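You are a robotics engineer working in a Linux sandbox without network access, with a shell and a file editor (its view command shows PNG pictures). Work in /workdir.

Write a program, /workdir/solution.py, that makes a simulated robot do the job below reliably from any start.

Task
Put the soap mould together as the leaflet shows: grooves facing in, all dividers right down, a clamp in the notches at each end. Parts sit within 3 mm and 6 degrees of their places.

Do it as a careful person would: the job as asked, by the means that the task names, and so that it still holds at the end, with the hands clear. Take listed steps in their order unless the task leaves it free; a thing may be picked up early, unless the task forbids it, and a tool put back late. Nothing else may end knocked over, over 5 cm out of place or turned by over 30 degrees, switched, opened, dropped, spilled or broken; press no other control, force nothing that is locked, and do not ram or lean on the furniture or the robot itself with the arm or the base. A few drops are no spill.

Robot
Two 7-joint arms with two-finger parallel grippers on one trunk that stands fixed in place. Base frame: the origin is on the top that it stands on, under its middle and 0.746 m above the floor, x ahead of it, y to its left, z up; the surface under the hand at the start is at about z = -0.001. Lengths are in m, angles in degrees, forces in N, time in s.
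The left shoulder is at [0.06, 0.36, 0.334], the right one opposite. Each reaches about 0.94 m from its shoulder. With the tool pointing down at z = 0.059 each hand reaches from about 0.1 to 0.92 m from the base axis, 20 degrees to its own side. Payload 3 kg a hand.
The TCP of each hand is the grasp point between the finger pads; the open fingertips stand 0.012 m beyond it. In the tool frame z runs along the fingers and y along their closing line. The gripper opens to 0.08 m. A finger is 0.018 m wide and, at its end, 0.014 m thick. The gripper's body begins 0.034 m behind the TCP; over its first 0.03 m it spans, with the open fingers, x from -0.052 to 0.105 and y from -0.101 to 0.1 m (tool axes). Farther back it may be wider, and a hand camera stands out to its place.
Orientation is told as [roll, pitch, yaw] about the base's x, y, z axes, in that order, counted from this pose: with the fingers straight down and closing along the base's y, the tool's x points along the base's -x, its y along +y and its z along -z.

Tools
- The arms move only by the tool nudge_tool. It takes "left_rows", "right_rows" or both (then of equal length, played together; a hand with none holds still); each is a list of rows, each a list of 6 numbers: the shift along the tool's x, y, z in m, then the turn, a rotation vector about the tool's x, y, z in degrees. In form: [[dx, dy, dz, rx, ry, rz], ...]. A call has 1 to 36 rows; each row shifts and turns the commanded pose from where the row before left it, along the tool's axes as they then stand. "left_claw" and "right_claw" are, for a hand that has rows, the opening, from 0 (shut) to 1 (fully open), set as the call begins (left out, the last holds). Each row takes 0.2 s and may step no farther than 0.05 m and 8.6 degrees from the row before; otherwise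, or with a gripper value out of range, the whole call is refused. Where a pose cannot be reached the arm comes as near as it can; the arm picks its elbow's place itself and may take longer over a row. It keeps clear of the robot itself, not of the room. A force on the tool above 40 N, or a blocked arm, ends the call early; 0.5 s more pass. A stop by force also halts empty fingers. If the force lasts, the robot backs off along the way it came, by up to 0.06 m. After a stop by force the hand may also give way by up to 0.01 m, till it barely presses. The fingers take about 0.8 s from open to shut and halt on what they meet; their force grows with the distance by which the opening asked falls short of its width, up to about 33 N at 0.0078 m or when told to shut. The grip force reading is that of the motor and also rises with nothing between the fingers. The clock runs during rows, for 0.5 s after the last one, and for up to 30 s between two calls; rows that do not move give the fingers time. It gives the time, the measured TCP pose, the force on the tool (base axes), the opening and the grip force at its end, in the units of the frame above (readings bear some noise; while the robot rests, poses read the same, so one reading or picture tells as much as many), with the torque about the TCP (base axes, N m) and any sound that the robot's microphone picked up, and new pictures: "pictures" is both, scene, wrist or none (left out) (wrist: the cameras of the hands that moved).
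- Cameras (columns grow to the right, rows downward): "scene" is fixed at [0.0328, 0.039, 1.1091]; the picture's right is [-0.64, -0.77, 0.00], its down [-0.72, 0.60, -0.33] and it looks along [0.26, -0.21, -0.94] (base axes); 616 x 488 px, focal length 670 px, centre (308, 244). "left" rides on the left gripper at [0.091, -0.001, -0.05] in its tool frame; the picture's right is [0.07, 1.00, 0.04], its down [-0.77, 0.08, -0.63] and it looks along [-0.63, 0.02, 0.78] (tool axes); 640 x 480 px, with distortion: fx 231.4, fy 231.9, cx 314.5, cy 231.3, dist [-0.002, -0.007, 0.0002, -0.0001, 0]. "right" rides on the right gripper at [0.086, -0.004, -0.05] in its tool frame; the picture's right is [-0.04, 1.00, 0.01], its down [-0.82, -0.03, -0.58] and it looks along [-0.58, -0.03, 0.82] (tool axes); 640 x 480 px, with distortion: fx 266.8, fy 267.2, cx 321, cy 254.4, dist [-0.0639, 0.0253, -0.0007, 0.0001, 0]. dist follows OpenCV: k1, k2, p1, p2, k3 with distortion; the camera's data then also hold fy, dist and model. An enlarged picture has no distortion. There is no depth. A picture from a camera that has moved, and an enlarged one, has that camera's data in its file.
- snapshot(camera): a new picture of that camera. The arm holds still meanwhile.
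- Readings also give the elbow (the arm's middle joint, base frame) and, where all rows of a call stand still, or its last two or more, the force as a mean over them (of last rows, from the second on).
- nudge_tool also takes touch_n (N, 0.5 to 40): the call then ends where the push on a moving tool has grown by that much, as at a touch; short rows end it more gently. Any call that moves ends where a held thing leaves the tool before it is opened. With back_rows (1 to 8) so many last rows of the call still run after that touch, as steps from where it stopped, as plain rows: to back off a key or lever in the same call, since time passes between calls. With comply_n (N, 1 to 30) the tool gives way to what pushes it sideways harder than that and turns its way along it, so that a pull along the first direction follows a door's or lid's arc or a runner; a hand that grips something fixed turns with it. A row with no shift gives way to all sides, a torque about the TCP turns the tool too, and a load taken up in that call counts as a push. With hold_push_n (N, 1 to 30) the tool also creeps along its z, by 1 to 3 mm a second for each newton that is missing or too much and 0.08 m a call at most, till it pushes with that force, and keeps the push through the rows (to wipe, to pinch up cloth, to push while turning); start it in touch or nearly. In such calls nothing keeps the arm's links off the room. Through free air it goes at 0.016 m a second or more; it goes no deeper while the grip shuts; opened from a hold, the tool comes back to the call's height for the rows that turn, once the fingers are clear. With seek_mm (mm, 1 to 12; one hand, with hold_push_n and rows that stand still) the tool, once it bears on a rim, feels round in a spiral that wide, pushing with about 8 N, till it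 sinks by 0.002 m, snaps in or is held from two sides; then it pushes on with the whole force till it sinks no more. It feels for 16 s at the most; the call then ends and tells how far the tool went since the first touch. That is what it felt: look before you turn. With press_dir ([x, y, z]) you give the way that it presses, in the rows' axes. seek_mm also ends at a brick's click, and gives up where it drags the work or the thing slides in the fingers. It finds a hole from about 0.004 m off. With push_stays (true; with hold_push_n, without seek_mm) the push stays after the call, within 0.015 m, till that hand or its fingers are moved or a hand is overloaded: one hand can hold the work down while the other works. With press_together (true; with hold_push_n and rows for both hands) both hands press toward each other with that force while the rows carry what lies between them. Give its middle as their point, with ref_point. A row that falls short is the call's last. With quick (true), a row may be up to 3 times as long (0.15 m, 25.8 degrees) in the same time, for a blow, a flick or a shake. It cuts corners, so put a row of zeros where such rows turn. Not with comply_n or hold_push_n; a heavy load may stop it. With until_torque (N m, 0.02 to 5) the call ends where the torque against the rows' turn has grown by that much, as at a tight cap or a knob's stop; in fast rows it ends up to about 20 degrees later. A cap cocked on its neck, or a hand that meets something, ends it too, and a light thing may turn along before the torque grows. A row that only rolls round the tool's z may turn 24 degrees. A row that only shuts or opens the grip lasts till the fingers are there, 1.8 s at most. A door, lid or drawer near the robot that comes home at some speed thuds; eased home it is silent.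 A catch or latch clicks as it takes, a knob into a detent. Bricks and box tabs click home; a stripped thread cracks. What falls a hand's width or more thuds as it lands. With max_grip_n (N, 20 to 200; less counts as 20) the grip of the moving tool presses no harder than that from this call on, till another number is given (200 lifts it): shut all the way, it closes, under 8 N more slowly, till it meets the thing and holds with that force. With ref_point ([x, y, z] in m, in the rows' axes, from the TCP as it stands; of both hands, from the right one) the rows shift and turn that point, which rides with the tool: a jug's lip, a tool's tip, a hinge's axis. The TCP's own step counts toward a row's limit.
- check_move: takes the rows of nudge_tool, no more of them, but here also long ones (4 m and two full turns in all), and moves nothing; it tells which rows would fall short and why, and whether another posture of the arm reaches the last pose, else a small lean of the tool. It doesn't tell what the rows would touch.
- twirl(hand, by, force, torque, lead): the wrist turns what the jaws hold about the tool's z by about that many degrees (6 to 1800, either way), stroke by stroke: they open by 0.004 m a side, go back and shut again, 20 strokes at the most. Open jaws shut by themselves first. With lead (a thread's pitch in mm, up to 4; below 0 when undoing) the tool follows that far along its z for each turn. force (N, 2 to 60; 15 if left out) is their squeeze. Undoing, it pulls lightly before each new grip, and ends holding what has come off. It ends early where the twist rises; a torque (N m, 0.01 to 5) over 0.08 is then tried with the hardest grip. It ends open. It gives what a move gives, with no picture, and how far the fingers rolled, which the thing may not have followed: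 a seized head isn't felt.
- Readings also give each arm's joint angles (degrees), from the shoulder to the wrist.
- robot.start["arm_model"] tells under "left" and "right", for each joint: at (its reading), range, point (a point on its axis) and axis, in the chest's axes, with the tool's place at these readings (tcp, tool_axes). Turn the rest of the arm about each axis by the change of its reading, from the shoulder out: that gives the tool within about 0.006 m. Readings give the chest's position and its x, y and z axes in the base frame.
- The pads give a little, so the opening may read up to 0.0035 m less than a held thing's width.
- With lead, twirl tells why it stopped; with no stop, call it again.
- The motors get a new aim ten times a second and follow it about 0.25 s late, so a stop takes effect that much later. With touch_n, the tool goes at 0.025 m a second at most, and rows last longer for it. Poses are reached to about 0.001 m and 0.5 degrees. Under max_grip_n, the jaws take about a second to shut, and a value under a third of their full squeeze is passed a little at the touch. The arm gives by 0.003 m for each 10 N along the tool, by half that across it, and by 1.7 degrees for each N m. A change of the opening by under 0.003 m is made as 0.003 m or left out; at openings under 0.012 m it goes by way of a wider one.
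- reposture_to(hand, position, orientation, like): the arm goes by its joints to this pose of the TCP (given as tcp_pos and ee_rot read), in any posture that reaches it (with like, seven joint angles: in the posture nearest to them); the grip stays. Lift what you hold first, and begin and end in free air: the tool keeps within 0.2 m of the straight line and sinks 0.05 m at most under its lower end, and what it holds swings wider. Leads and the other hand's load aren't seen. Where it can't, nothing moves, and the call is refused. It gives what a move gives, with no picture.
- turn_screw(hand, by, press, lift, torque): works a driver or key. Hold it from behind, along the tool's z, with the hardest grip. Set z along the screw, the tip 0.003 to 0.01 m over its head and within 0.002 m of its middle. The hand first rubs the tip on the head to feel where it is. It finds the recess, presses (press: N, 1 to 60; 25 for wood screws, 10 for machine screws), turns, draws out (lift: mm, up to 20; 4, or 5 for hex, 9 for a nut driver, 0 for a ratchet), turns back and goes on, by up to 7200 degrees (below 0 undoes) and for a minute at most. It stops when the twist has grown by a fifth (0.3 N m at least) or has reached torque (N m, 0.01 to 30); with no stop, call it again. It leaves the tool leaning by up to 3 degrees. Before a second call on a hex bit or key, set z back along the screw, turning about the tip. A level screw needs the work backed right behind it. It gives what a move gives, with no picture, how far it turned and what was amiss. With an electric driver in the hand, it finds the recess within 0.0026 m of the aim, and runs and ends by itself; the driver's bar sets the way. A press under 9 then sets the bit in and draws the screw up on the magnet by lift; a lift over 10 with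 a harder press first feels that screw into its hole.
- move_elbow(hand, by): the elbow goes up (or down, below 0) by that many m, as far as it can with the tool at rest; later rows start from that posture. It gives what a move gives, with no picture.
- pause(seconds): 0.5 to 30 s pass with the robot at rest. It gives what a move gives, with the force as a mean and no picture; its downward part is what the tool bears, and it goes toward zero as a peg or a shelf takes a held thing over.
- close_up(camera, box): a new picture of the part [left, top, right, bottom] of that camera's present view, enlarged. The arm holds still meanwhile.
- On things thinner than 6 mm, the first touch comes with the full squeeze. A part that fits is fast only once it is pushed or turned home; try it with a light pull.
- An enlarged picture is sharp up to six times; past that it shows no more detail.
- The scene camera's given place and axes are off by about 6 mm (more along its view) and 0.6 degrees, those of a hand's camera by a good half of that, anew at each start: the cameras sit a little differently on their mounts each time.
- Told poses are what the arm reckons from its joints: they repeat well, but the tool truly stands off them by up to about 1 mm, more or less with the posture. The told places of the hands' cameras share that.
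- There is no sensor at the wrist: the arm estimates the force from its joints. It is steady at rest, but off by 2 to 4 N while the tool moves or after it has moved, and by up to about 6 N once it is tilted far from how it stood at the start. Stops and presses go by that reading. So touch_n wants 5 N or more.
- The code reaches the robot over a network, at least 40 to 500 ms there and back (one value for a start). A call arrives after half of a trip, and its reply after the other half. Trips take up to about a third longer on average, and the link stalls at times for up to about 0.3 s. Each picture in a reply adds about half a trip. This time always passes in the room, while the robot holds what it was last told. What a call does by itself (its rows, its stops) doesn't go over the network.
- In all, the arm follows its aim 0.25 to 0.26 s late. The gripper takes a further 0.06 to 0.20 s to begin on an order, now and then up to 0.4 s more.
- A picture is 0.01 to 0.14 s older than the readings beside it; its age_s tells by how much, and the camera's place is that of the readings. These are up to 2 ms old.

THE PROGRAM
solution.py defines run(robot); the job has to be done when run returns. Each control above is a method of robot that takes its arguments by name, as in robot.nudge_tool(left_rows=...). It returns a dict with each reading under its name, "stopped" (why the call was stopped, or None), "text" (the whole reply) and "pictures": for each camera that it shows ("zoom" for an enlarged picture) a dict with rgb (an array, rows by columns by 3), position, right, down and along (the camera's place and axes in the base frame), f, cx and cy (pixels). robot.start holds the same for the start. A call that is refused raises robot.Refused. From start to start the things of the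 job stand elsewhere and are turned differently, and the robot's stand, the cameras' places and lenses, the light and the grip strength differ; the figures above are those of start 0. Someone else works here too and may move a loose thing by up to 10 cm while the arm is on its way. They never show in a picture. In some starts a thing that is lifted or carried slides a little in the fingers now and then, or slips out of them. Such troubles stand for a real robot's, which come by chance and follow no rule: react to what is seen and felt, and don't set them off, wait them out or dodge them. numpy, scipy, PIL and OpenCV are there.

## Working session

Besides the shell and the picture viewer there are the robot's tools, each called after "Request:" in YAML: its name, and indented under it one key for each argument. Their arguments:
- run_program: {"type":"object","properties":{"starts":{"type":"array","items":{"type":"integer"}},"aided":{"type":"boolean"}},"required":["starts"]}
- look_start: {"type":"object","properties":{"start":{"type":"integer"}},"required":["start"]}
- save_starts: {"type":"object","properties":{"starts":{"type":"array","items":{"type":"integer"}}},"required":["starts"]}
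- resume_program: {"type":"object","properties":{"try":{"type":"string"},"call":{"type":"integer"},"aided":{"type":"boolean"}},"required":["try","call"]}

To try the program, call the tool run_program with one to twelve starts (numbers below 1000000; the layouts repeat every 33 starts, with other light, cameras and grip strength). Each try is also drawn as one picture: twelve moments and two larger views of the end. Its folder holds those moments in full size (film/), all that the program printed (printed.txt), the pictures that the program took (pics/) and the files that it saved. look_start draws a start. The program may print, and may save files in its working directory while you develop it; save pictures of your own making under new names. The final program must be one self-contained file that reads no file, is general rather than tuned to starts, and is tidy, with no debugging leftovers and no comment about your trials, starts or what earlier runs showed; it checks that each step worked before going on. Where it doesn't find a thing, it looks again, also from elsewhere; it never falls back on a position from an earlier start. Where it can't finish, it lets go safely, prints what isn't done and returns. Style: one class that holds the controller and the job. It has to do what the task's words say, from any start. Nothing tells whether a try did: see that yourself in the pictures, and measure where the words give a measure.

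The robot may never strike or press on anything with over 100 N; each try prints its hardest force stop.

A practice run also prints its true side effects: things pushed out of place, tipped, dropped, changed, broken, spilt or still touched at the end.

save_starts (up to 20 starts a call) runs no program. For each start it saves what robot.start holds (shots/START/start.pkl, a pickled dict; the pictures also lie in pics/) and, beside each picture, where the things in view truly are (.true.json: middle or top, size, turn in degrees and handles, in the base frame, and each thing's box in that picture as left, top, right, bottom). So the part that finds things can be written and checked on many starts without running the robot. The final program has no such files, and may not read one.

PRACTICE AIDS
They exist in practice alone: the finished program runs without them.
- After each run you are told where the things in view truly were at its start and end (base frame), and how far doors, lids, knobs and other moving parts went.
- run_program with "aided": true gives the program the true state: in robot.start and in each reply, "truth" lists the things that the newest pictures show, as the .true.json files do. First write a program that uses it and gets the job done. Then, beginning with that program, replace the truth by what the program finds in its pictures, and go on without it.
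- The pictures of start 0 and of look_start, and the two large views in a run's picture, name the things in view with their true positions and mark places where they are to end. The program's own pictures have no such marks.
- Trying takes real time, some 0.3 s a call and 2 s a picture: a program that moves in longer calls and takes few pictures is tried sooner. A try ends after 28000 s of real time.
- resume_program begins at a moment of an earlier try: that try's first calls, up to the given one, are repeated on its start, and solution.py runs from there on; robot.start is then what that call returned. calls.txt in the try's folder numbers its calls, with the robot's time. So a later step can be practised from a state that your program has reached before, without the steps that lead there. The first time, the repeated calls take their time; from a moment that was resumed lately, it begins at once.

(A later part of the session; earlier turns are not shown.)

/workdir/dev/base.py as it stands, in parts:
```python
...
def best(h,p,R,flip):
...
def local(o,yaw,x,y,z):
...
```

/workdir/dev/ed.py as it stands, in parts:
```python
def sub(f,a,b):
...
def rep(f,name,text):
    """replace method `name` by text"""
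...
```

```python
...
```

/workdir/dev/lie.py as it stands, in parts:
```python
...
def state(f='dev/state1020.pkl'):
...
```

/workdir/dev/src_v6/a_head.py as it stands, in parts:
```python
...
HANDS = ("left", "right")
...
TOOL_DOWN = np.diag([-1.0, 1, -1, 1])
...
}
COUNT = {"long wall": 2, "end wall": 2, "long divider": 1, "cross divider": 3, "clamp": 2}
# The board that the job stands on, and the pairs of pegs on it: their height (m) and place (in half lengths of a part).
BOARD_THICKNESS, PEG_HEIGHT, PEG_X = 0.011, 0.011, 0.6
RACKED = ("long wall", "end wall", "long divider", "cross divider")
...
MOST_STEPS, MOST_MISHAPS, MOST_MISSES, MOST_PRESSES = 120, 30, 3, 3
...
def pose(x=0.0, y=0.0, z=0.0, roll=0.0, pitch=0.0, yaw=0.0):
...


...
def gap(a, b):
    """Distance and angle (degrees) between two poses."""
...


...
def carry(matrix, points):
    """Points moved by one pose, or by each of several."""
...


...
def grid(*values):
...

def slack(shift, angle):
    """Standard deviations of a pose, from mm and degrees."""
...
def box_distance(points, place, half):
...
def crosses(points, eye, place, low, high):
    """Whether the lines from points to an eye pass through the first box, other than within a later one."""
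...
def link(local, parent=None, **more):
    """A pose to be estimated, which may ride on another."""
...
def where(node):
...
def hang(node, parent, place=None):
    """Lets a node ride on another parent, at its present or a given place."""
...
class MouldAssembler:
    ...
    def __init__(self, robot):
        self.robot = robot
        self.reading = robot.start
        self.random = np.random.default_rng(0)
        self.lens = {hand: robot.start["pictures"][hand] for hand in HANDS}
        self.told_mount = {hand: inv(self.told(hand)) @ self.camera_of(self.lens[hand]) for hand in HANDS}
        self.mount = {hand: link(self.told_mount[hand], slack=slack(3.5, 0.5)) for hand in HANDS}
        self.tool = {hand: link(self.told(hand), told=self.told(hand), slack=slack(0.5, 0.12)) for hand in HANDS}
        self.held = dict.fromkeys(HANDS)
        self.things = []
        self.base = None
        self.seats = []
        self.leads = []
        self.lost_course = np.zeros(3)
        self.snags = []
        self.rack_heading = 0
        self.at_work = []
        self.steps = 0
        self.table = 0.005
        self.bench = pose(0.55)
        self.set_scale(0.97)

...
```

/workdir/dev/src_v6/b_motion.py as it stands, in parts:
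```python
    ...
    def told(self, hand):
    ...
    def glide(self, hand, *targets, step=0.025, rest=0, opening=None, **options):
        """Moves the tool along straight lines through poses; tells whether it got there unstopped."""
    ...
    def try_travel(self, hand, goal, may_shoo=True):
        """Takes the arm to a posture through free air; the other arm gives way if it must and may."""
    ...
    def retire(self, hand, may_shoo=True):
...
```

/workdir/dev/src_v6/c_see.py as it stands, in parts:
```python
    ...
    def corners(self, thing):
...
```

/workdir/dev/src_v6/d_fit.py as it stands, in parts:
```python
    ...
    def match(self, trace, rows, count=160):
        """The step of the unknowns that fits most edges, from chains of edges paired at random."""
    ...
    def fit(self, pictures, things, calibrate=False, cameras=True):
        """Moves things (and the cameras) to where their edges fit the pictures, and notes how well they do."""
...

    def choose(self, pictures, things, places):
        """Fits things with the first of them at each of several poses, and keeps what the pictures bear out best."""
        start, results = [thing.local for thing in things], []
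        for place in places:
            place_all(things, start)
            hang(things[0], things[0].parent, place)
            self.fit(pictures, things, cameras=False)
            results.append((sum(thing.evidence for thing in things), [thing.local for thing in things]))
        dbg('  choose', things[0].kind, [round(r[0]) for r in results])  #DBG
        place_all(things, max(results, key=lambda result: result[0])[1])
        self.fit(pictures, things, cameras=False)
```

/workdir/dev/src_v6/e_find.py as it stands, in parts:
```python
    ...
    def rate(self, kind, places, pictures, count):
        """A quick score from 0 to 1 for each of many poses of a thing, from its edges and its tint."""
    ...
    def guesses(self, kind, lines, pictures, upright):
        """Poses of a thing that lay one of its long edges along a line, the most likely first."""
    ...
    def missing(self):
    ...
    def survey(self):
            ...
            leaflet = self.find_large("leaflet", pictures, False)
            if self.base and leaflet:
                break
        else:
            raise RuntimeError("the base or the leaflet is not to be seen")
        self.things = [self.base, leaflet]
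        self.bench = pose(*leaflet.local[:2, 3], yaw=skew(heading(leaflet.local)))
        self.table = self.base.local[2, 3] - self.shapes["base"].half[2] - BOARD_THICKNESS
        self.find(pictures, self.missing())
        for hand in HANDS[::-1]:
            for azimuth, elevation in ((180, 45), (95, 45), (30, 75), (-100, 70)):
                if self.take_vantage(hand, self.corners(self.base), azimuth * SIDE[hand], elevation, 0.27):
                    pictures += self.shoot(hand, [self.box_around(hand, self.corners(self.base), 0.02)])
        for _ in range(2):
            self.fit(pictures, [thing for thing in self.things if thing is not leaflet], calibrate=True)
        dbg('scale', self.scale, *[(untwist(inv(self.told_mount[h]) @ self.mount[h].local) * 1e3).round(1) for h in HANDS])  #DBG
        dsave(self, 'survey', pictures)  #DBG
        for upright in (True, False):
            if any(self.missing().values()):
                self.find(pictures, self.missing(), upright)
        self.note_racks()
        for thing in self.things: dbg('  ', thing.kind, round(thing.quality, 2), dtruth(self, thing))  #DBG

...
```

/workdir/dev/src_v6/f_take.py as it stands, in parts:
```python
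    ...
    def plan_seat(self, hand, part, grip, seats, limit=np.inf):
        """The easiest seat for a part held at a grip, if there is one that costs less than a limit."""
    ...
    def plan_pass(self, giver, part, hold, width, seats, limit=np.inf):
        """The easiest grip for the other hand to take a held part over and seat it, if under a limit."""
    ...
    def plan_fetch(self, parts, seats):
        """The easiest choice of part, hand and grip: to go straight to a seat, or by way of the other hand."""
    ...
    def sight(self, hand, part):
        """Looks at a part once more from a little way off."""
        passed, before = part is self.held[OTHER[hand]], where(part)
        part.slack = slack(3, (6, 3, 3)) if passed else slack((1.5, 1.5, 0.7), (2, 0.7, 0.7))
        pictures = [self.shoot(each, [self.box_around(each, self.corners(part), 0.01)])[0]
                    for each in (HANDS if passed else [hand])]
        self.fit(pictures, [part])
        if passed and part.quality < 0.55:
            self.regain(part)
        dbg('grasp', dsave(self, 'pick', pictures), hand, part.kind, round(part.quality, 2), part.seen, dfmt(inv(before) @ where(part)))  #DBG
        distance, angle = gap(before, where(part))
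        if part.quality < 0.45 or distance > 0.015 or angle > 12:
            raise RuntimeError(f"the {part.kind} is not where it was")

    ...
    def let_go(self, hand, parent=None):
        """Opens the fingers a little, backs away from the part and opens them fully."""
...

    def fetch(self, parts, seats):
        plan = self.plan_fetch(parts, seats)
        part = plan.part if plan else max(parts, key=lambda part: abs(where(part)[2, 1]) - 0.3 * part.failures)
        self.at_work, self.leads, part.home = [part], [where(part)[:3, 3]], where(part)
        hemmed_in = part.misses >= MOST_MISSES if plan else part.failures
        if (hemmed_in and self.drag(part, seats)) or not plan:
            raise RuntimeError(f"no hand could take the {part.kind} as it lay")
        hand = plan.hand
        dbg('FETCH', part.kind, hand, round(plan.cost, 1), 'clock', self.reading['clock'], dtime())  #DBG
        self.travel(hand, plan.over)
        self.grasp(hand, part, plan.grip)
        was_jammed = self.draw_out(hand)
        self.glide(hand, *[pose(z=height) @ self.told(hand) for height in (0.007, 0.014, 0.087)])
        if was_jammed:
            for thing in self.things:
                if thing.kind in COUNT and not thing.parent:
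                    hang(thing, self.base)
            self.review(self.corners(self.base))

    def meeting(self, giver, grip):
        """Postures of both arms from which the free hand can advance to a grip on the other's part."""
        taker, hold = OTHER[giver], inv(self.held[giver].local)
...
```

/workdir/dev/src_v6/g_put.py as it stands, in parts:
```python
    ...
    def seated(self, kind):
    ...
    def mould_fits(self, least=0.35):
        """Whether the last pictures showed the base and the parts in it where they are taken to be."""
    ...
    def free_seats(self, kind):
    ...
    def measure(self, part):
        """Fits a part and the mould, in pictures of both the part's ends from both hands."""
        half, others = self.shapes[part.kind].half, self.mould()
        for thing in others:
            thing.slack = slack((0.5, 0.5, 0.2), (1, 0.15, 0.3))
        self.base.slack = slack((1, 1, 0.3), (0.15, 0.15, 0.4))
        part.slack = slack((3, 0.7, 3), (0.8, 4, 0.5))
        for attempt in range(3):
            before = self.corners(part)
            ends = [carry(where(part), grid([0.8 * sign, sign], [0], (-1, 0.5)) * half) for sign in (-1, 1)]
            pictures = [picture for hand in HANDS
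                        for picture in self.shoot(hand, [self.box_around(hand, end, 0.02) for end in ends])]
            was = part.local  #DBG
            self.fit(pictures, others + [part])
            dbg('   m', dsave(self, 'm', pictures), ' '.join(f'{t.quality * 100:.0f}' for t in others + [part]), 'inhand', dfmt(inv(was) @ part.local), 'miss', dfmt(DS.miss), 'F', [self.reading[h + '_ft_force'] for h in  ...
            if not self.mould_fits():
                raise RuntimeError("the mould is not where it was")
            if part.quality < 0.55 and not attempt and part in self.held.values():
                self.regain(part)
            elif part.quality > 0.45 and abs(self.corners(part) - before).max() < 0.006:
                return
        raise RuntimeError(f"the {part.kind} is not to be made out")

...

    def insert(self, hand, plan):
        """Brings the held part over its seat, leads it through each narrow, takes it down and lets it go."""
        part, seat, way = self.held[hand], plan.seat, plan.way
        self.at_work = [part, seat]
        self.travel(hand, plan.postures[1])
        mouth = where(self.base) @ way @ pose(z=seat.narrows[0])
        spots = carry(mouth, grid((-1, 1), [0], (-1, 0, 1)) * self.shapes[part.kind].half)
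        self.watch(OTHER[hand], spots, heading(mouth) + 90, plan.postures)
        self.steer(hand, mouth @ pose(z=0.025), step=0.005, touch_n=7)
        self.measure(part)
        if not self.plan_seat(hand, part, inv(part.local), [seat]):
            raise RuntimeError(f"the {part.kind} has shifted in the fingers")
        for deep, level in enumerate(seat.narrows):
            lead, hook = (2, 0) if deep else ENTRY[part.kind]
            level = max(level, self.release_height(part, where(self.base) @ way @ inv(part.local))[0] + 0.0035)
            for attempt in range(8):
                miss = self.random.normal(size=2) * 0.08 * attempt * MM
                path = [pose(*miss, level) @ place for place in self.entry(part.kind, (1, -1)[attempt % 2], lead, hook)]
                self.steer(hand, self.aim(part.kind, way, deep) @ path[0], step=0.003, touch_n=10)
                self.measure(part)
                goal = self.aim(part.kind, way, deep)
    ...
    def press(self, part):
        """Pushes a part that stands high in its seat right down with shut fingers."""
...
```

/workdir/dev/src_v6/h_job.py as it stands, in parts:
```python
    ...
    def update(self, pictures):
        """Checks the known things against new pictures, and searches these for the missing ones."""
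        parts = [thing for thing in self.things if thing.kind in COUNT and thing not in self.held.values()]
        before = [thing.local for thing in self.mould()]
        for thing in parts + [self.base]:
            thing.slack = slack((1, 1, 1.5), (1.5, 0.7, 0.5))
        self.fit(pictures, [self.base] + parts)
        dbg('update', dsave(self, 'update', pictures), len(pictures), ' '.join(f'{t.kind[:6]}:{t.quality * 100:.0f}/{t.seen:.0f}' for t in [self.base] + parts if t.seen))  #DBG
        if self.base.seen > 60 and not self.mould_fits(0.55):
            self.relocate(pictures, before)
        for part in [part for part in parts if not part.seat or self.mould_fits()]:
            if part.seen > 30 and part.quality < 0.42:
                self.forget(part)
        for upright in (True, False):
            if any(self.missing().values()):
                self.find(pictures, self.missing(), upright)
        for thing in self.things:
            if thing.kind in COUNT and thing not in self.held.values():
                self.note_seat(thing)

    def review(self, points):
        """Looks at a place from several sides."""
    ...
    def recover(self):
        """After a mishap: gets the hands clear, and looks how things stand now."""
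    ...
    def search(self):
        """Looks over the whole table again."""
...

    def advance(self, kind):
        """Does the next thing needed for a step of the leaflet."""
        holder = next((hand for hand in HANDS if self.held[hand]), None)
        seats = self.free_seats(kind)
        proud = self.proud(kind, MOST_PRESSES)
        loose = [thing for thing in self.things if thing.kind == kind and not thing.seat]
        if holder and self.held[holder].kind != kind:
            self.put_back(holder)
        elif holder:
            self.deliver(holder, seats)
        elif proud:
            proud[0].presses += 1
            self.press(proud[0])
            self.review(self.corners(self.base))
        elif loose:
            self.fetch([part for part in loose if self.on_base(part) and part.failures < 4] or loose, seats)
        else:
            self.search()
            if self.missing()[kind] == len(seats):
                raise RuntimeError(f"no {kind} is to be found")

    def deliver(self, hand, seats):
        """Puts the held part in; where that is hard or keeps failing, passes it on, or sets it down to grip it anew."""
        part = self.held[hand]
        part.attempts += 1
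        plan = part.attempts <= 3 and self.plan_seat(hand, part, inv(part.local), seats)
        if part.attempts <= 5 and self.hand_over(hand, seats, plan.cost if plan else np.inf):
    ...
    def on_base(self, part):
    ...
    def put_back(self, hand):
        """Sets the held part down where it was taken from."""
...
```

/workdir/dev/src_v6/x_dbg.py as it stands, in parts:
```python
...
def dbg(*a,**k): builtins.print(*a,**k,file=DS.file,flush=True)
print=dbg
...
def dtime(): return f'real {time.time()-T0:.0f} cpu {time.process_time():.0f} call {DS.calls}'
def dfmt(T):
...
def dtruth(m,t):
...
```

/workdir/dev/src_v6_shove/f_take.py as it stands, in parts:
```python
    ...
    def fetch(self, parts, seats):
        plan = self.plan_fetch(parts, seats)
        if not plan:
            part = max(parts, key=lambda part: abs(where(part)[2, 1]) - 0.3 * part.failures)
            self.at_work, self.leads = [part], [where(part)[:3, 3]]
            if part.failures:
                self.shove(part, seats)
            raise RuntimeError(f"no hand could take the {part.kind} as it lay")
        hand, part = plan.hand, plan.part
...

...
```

```bash
cd /workdir && cat > /tmp/st.py <<'E'
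import glob,re,numpy as np
T=[];F=[]
for f in sorted(glob.glob('runs/0[3-5]*/dbg.txt')):
    late=False;ev=None
    for l in open(f):
        if l.startswith('FETCH'): late=True
        if l.startswith('  choose'): ev=eval(l[l.index('['):])
        g=re.match(r'found (.*?) ([\d.]+) ([\d.]+) ([\d.]+) err\[(.*?)\|',l)
        if g:
            e=np.linalg.norm(np.array(g[5].split(),float));r=(f[5:-8],late,g[1],float(g[2]),float(g[3]),float(g[4]),ev,round(e))
            if r[4]>.5 and r[5]>60: (T if e<8 else F).append(r)
print(len(T),len(F))
print('false');[print(r) for r in F]
print('true weak');[print(r) for r in T if max(r[6])<55 or r[3]<.52 or r[4]<.6]
E
python /tmp/st.py | cut -c1-120; ls runs/*/d*update.pkl | wc -l
```

```text
492 1
false
('051_start173', True, 'long wall', 0.41, 0.52, 67.0, [4, 4, 7, 8], 135)
true weak
('030_start105', False, 'clamp', 0.57, 0.57, 503.0, [141, -21], 3)
('030_start112', False, 'end wall', 0.57, 0.59, 558.0, [104, 50], 3)
('030_start112', False, 'clamp', 0.56, 0.56, 440.0, [74, -40], 2)
('030_start112', False, 'end wall', 0.56, 0.56, 667.5, [106, 76], 3)
('030_start112', False, 'cross divider', 0.53, 0.58, 449.0, [107, 82], 3)
('030_start112', False, 'long wall', 0.51, 0.51, 1510.5, [170, -6, -54, 125], 3)
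('031_start82', False, 'clamp', 0.55, 0.58, 471.5, [108, -60], 1)
('031_start87', False, 'long divider', 0.59, 0.59, 909.5, [172, 106], 2)
('031_start87', False, 'clamp', 0.55, 0.56, 625.0, [134, -73], 2)
('031_start89', False, 'clamp', 0.59, 0.59, 374.0, [111, -16], 2)
('032_start97', False, 'cross divider', 0.57, 0.57, 690.5, [115, 98], 3)
('032_start97', False, 'cross divider', 0.51, 0.55, 618.5, [115, 85], 3)
('032_start97', False, 'clamp', 0.47, 0.51, 597.0, [84, -48], 3)
('032_start97', False, 'clamp', 0.37, 0.55, 585.0, [-13, 107], 4)
('044_start1020', False, 'end wall', 0.51, 0.79, 466.0, [199, 127], 2)
('046_start141', True, 'clamp', 0.59, 0.59, 201.0, [56, -16], 0)
('046_start141', True, 'clamp', 0.47, 0.83, 92.5, [42, 4], 1)
('047_start150', False, 'clamp', 0.56, 0.56, 506.0, [109, -19], 6)
('047_start150', False, 'end wall', 0.47, 0.64, 412.0, [133, 91], 3)
('047_start150', False, 'long divider', 0.36, 0.74, 840.5, [256, 175], 4)
('051_start178', False, 'clamp', 0.59, 0.59, 258.0, [74, -5], 4)
('051_start178', True, 'cross divider', 0.55, 0.83, 96.5, [41, 33], 1)
('054_start209', False, 'clamp', 0.57, 0.57, 522.0, [136, -74], 3)
('054_start216', False, 'clamp', 0.58, 0.57, 372.0, [117, -40], 4)
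('054_start216', False, 'cross divider', 0.57, 0.57, 553.5, [100, 81], 4)
('054_start216', False, 'clamp', 0.56, 0.57, 480.5, [97, -47], 4)
('054_start221', False, 'clamp', 0.54, 0.54, 534.5, [84, -58], 2)
('054_start236', False, 'cross divider', 0.51, 0.63, 449.0, [126, 111], 4)
('054_start236', False, 'clamp', 0.37, 0.63, 424.0, [-12, -21], 4)
243
```

```bash
cd /workdir && export OPENBLAS_NUM_THREADS=1 && cat > /tmp/a.py <<'E'
__name__='y'
exec(open('dev/lie.py').read())
m,r=state('runs/057_start1986/d048_pick.pkl')
L=[t for t in m.things if t.kind=='leaflet'][0];print('ghost in leaflet axes',carry(inv(L.local),[.4488,-.0609,.024])*1e3)
w=max(m.seated('long wall'),key=lambda t:where(t)[1,3]);w.seat=None;hang(w,None,pose(.019,.005,.009)@where(w))
c=max(m.seated('cross divider'),key=lambda t:where(t)[0,3]);c.seat=None;hang(c,None,pose(.304,.095,.079,roll=90,yaw=67))
for t in m.things: t.misses=0
for i in range(4):
    w.failures=i;seats=m.free_seats('long wall');p=m.plan_fetch([w],seats);print(p.hand,p.cost,dfmt(p.grip.tool@TOOL_DOWN))
    loc=w.local;m.held[p.hand]=w;w.local,w.parent,w.width=inv(p.grip.tool),m.tool[p.hand],p.grip.width
    s=m.plan_seat(p.hand,w,p.grip.tool,seats);q=m.plan_pass(p.hand,w,p.grip.tool,w.width,seats)
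    print('  seat',s and s.cost,'pass',q and (q.cost,dfmt(q.grip.tool@TOOL_DOWN),bool(m.meeting(p.hand,q.grip.tool))))
    m.held[p.hand]=None;w.local,w.parent=loc,None
E
python /tmp/a.py
cat > /tmp/b.py <<'E'
exec(open('dev/off.py').read());DS.save=False
import re
def dbg(*a,**k): pass
for f in sorted(glob.glob('runs/0[3-5]*/dbg.txt')):
    L=open(f).read().split('\n');out=[]
    for i,l in enumerate(L[:-2]):
        if l.startswith('   m ') and L[i+2].startswith('over 0') and not L[i-1].startswith(('   m','IN','over')):
            g=glob.glob(f[:-7]+'d%03d_m.pkl'%int(l.split()[1]))
            if not g: continue
            m,P=state(g[0]);part=next(p for p in m.held.values() if p);loc=part.local;ev=[]
            mould=[t.local for t in m.mould()];tl=part.parent.local
            for roll,yaw in grid([0] if part.kind=='end wall' else [0,180],[0,180] if 'wall' in part.kind else [0]):
                part.local=loc@pose(roll=roll,yaw=yaw);part.parent.local=tl;m.fit(P,[part],cameras=False);ev.append(part.evidence)
            out.append(f'{part.kind[0]}{part.kind.split()[-1][0]}{ev[0]-max(ev[1:]):.0f}')
    if out: print(f[5:-8],*out,flush=True)
E
timeout 500 python /tmp/b.py
```

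```text
ghost in leaflet axes [-148.3     2.57 -123.26]
right 7.277580441664451 [49.5 0.0 17.7 | 0.0 0.0 180.0]
  seat None pass None
right 10.188725491691471 [49.5 0.0 17.7 | 0.0 0.0 180.0]
  seat None pass None
right 12.309627427358425 [49.5 0.0 17.7 | 0.0 0.0 0.0]
  seat None pass None
right 12.38723120821275 [49.5 0.0 24.7 | 0.0 0.0 180.0]
  seat None pass None
030_start105 lw16 lw14 ew5 ew8 ld10 cd5 cd13 cd13 cc33 cc49
030_start109 lw12 lw14 ew3 ew4 ld11 cd13 cd12 cd14 cc36 cc28
030_start112 lw12 lw7 ew10 ew9 ld11 cd14 cd11 cd9 cc26 cc36
030_start77 lw13 lw12 ew6 ew12 ld12 cd6 cd8 cd14 cc57 cc54
030_start80 lw15 lw6 ew3 ew6 ld3 cd11 cd8 cd3 cc39 cc39
030_start81 lw10 lw9 ew3 ew3 ld8 cd10 cd8 cd12 cc36 cc39
031_start82 lw9 lw10 ew6 ew5 ld9 cd12 cd14 cd12 cc20 cc32
031_start83 lw11 lw12 ew4 ew3 ld11 cd14 cd15 cd11 cc26 cc31
031_start84 lw10 lw16 ew4 ew8 ld7 cd14 cd10 cd8 cc45 cc22
031_start85 lw10 lw11 ew5 ew13 ld11 cd12 cd9 cd15 cc41 cc43
031_start87 lw12 lw10 ew1 ew12 ld6 cd9 cd6 cd11 cc24 cc41
031_start89 lw11 ew4 ew4 ld11 cd12 cd9 cd5 cc27 cc26
032_start90 lw11 lw7 ew6 ew5 ld10 cd8 cd3 cd5 cc31 cc23
032_start91 lw11 lw8 ew6 ew5 ld12 cd12 cd5 cd10 cc35
032_start92 lw11 lw14 ew5 ew5 ld19 cd11 cd13 cd15 cc23 cc42
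032_start95 lw11 lw8 ew3 ew12 ld13 cd15 cd14 cd14 cc37 cc15
032_start97 lw10 lw10 ew5 ew12 ld4 cd11 cd12 cd1 cc33 cc29
032_start98 lw8 lw13 ew7 ew5 ld15 cd11 cd10 cd13 cc32 cc38
034_start98 ew16
035_start98 cd13 cd7
037_start98 cd11
045_start1020 ew2
050_start150 cd3
057_start1986 lw15 lw11 ew6 ew4 ld11 cd5 cd15 cd19
```

```bash
cd /workdir && export OPENBLAS_NUM_THREADS=1 && grep -n "DBG" src/e_find.py src/d_fit.py | cut -c1-220 && cat > /tmp/e.py <<'E'
exec(open('dev/ed.py').read())
rep('e_find.py','overlap','''
    def clashes(self, part):
        """Whether a part is taken to be where it can't be: largely within another thing, or running through one."""
        place, half = where(part), self.shapes[part.kind].half
        spots = carry(place, grid(np.linspace(-0.9, 0.9, 9), [0], (-0.55, 0, 0.55)) * half)
        spine = carry(place, grid((-0.9, 0.9), (-1, 1), [-0.55 if part.kind == "long divider" else 0.55]) * half)
        for other in self.things:
            shape = self.shapes[other.kind]
            within = box_distance(spots, where(other), shape.half) < (0.008 if other.kind == "leaflet" else 0.001)
            through = all(crosses(spine[[i]], spine[i + 2], where(other), shape.low, shape.high)[0] for i in (0, 1))
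            if other is not part and (within.mean() >= 0.25 or through):
                return True
        return False

    @staticmethod
    def likenesses(part):
        """A part's pose, and those that differ from it only in the side that its cuts are on."""
        turns = grid([0] if part.kind == "end wall" else [0, 180], [0, 180] if "wall" in part.kind else [0])
        return [where(part) @ pose(roll=roll, yaw=yaw) for roll, yaw in turns]
''')
rep('e_find.py','find','''
    def find(self, pictures, only_upright=False):
        """Adds the missing parts that the pictures show to the known things."""
        wanted = {kind: count for kind, count in self.missing().items() if count}
        if not wanted:
            return
        lines = self.lines(pictures, 0.0015)
        for thing in self.things:
            distance = box_distance(lines, where(thing), self.shapes[thing.kind].half)
            lines = lines[distance.max(1) > 0.002]
        found = []
        for kind, count in wanted.items():
            places = [where(self.base) @ seat.ways[0] for seat in self.free_seats(kind)]
            for upright in [True] if only_upright else [True, False]:
                places += list(self.guesses(kind, lines, pictures, upright)[:count + 5])
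            for place in places:
                part = link(place, kind=kind, slack=slack((4, 2, 2), (3, 1, 1)), seat=None,
                            failures=0, misses=0, presses=0)
                self.fit(pictures, [part], cameras=False)
                part.merit = min(part.quality, 0.1 + self.rate(kind, part.local[None], pictures, 150)[0])
                found.append(part)
        for part in sorted(found, key=lambda part: -part.merit):
            if self.missing()[part.kind] and part.merit > 0.3 and not self.clashes(part):
                places = self.likenesses(part)
                # A divider that stands in the mould hides its slits: it is the way up that it was put in.
                if "divider" in part.kind and self.on_base(part):
                    places = [place for place in places if place[2, 2] > -0.9]
                self.choose(pictures, [part], places)
                # An end wall looks the same upside down: take it to have turned as little as may be.
                if part.kind == "end wall" and part.local[:3, 0] @ self.lost_course + 1.5 * part.local[2, 2] < 0:
                    part.local = part.local @ pose(pitch=180)
                dbg('found', part.kind, round(part.merit, 2), round(part.quality, 2), part.seen, dtruth(self, part), 'ev', round(part.evidence))  #DBG
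                if part.quality > 0.5 and part.seen > 60 and part.evidence > self.least_evidence:
                    self.things.append(part)
''')
sub('e_find.py','''        self.find(pictures, self.missing())
''','''        self.find(pictures, only_upright=True)
''')
for f in('e_find.py','h_job.py'):
    sub(f,'''        for upright in (True, False):
            if any(self.missing().values()):
                self.find(pictures, self.missing(), upright)
''','''        self.find(pictures)
''')
sub('a_head.py','''        self.lost_course = np.zeros(3)
''','''        self.lost_course = np.zeros(3)
        self.least_evidence = 38
''')
sub('h_job.py','''        for part in [part for part in parts if not part.seat or self.mould_fits()]:
            if part.seen > 30 and part.quality < 0.42:
''','''        parts.sort(key=lambda part: part.quality)
        for part in [part for part in parts if not part.seat or self.mould_fits()]:
            if (part.seen > 30 and part.quality < 0.42) or (not part.seat and self.clashes(part)):
''')
sub('f_take.py','if part.quality < 0.45 or distance > 0.015 or angle > 12:','if part.quality < 0.45 or distance > 0.015 or angle > 12 or self.clashes(part):')
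sub('f_take.py','self.at_work, self.leads, part.home = [part], [where(part)[:3, 3]], where(part)','self.at_work, self.leads = [part], [where(part)[:3, 3]]')
rep('h_job.py','advance','''
    def advance(self, kind):
        """Does the next thing needed for a step of the leaflet; to do a step over, later parts come out first."""
        holder = next((hand for hand in HANDS if self.held[hand]), None)
        seats = self.free_seats(kind)
        proud = self.proud(kind, MOST_PRESSES)
        loose = [thing for thing in self.things if thing.kind == kind and not thing.seat]
        later = [thing for thing in self.things if thing.kind in ORDER[ORDER.index(kind) + 1:] and self.on_base(thing)]
        if holder and self.held[holder].kind != kind:
            self.set_aside(holder)
        elif holder:
            self.deliver(holder, seats)
        elif proud:
            proud[0].presses += 1
            self.press(proud[0])
            self.review(self.corners(self.base))
        elif loose and later:
            self.take_out(max(later, key=lambda part: (ORDER.index(part.kind), where(part)[2, 3])))
        elif loose:
            self.fetch([part for part in loose if self.on_base(part) and part.failures < 4] or loose, seats)
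        else:
            self.search()
            if self.missing()[kind] == len(seats):
                self.least_evidence /= 2
                raise RuntimeError(f"no {kind} is to be found")
''')
rep('h_job.py','put_back','''
    def set_aside(self, hand):
        """Sets the held part down on a free spot beside the mould."""
        part = self.held[hand]
        half, grip, board = self.shapes[part.kind].half, inv(part.local), self.table + BOARD_THICKNESS
        roll = np.degrees(np.arctan2(*-grip[1:3, 2]))
        spots = grid((-0.3, -0.22, -0.14, -0.05), (-0.42, -0.35, -0.28, 0.28, 0.35, 0.42), range(0, 360, 90))
        places = np.array([self.bench @ pose(x, y, board + half[2], roll, 0, yaw) for x, y, yaw in spots])
        feet = carry(pose(z=-half[2]) @ places, grid(np.linspace(-1, 1, 9), [0], [0]) * half)
        boxes = [(where(thing), self.shapes[thing.kind].half) for thing in self.things if thing is not part]
        room = np.min([box_distance(feet, *box) for box in boxes + self.snags], (0, 2))
        options = []
        for tool, free in zip(places @ grip, room):
            reach = free > 0.01 and self.reach(hand, tool, 0.1)
            if reach:
                options.append((reach.cost - min(free, 0.08) / 0.004, reach.high))
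        if not any(self.try_travel(hand, over) for _, over in sorted(options, key=lambda option: option[0])[:5]):
            self.retire(hand)
        self.glide(hand, pose(z=self.table - self.corners(part)[:, 2].min()) @ self.told(hand), step=0.004, touch_n=7)
        dbg('ASIDE', part.kind, hand, len(options), dfmt(where(part)), dtime())  #DBG
        self.leads.append(where(part)[:3, 3])
        self.let_go(hand)

    def take_out(self, part):
        """Takes a part off the mould, and looks how things stand then."""
        self.set_aside(self.fetch([part], [seat for seat in self.seats if seat.kind == part.kind]))
        self.recover()
''')
s=open('src/h_job.py').read().replace('self.put_back(','self.set_aside(');open('src/h_job.py','w').write(s)
sub('f_take.py','''            self.review(self.corners(self.base))

    def meeting''','''            self.review(self.corners(self.base))
        return hand

    def meeting''')
sub('f_take.py','''    def fetch(self, parts, seats):
''','''    def fetch(self, parts, seats):
        """Picks up the one of some parts that is easiest to bring to a seat; tells with which hand."""
''')
sub('a_head.py','''"cross divider": 3, "clamp": 2}
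''','''"cross divider": 3, "clamp": 2}
ORDER = list(COUNT)
''')
sub('d_fit.py','''    def choose(self, pictures, things, places):
        """Fits things with the first of them at each of several poses, and keeps what the pictures bear out best."""
''','''    def choose(self, pictures, things, places, favour=0):
        """Fits things with the first of them at each of several poses, and keeps what the pictures bear out best.

        The favour is added to the evidence for the first pose.
        """
''')
sub('d_fit.py','''            results.append((sum(thing.evidence for thing in things), [thing.local for thing in things]))
''','''            evidence = sum(thing.evidence for thing in things) + (0 if results else favour)
            results.append((evidence, [thing.local for thing in things]))
''')
sub('g_put.py','''in pictures of both the part's ends from both hands."""''','''in pictures of both the part's ends from both hands, and returns these."""''')
sub('g_put.py','''.max() < 0.006:
                return
''','''.max() < 0.006:
                return pictures
''')
sub('g_put.py','''        self.measure(part)
        if not self.plan_seat(hand, part, inv(part.local), [seat]):
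            raise RuntimeError(f"the {part.kind} has shifted in the fingers")
''','''        self.check_hold(hand, seat)
''')
sub('g_put.py','''    def insert(self, hand, plan):
''','''    def check_hold(self, hand, seat):
        """Makes sure that the held part is the right way round, and can go to its seat as it sits in the fingers."""
        part = self.held[hand]
        pictures = self.measure(part)
        places = self.likenesses(part)
        self.choose(pictures, [part], places, favour=3)
        if gap(places[0], where(part))[1] > 90:
            raise RuntimeError(f"the {part.kind} is the wrong way round")
        if not self.plan_seat(hand, part, inv(part.local), [seat]):
            raise RuntimeError(f"the {part.kind} has shifted in the fingers")

    def insert(self, hand, plan):
''')
E
python /tmp/e.py && ./mk.sh final && python dev/arity.py && ./mk.sh && python dev/ghost.py 0 2 right 2>&1 | cut -c1-220
```

```text
src/e_find.py:151:                dbg('found', thing.kind, round(thing.merit, 2), round(thing.quality, 2), thing.seen, dtruth(self, thing))  #DBG
src/e_find.py:179:        dbg(kind, np.round([r[0] for r in results], 2), thing and (thing.quality, thing.seen, dtruth(self, thing)))  #DBG
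src/e_find.py:210:        dbg('scale', self.scale, *[(untwist(inv(self.told_mount[h]) @ self.mount[h].local) * 1e3).round(1) for h in HANDS])  #DBG
src/e_find.py:211:        dsave(self, 'survey', pictures)  #DBG
src/e_find.py:216:        for thing in self.things: dbg('  ', thing.kind, round(thing.quality, 2), dtruth(self, thing))  #DBG
src/d_fit.py:190:        dbg('  choose', things[0].kind, [round(r[0]) for r in results])  #DBG
1747 solution.py
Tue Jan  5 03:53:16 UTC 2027
undefined set()
long [] leftovers []
1845 solution.py
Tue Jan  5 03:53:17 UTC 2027
update 1 6 base:51/22 long w:47/0 cross :19/277 clamp:86/252 clamp:74/250
  choose cross divider [140, 106]
found cross divider 0.85 0.85 309.0 [300.6 -249.3 23.2 | -1.9 82.5 -157.1] ev 140
Traceback (most recent call last):
  File "/workdir/dev/ghost.py", line 15, in <module>
    m.update(pics(m,'056_start1986',[540,542,544,546,548,550],sys.argv[3]))
    ~~~~~~~~^^^^^^^^^^^^^^^^^^^^^^^^^^^^^^^^^^^^^^^^^^^^^^^^^^^^^^^^^^^^^^^
  File "<string>", line 1620, in update
  File "<string>", line 998, in find
AttributeError: 'MouldAssembler' object has no attribute 'least_evidence'
```

```bash
cd /workdir && ls && wc -l src/*.py && cat mk.sh && ls dev
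```

```text
dev
mk.sh
pics
runs
shots
solution.py
src
start0
   328 src/a_head.py
   222 src/b_motion.py
    79 src/c_see.py
   197 src/d_fit.py
   243 src/e_find.py
   323 src/f_take.py
   190 src/g_put.py
   194 src/h_job.py
    69 src/x_dbg.py
  1845 total
#!/bin/bash
cd /workdir
if [ "$1" = final ]; then cat src/[a-w]_*.py | grep -v '#DBG' > solution.py; else cat src/[a-x]_*.py > solution.py; fi
python -c "import ast;ast.parse(open('solution.py').read())"; wc -l solution.py; date
a.png
all_over.pkl
all_rack.pkl
arity.py
b.png
bad_over.pkl
bad_rack.pkl
base.py
body.py
c.png
chk.py
cover.py
dims.py
drop.py
ed.py
fake.py
fresh.py
ghost.py
hist.py
kin.py
left_over.pkl
left_over.png
left_rack.pkl
left_rack.png
lie.py
lite.py
lm.py
m0.png
m1.png
m2.png
mont.py
o1.txt
o2.txt
off.py
ov
prof.py
q.py
ref.py
res.py
seq.py
sh.py
sheet.py
solution_v5.py
solution_v6.py
src_v1
src_v2
src_v3
src_v4
src_v5
src_v6
src_v6_shove
state1020.pkl
state150.pkl
sum.py
t1.py
t2.py
t3.py
t4.py
t5.py
t6.py
t7.py
topple.py
truth.py
tsum.sh
v.py
v6_ends.txt
why.py
```

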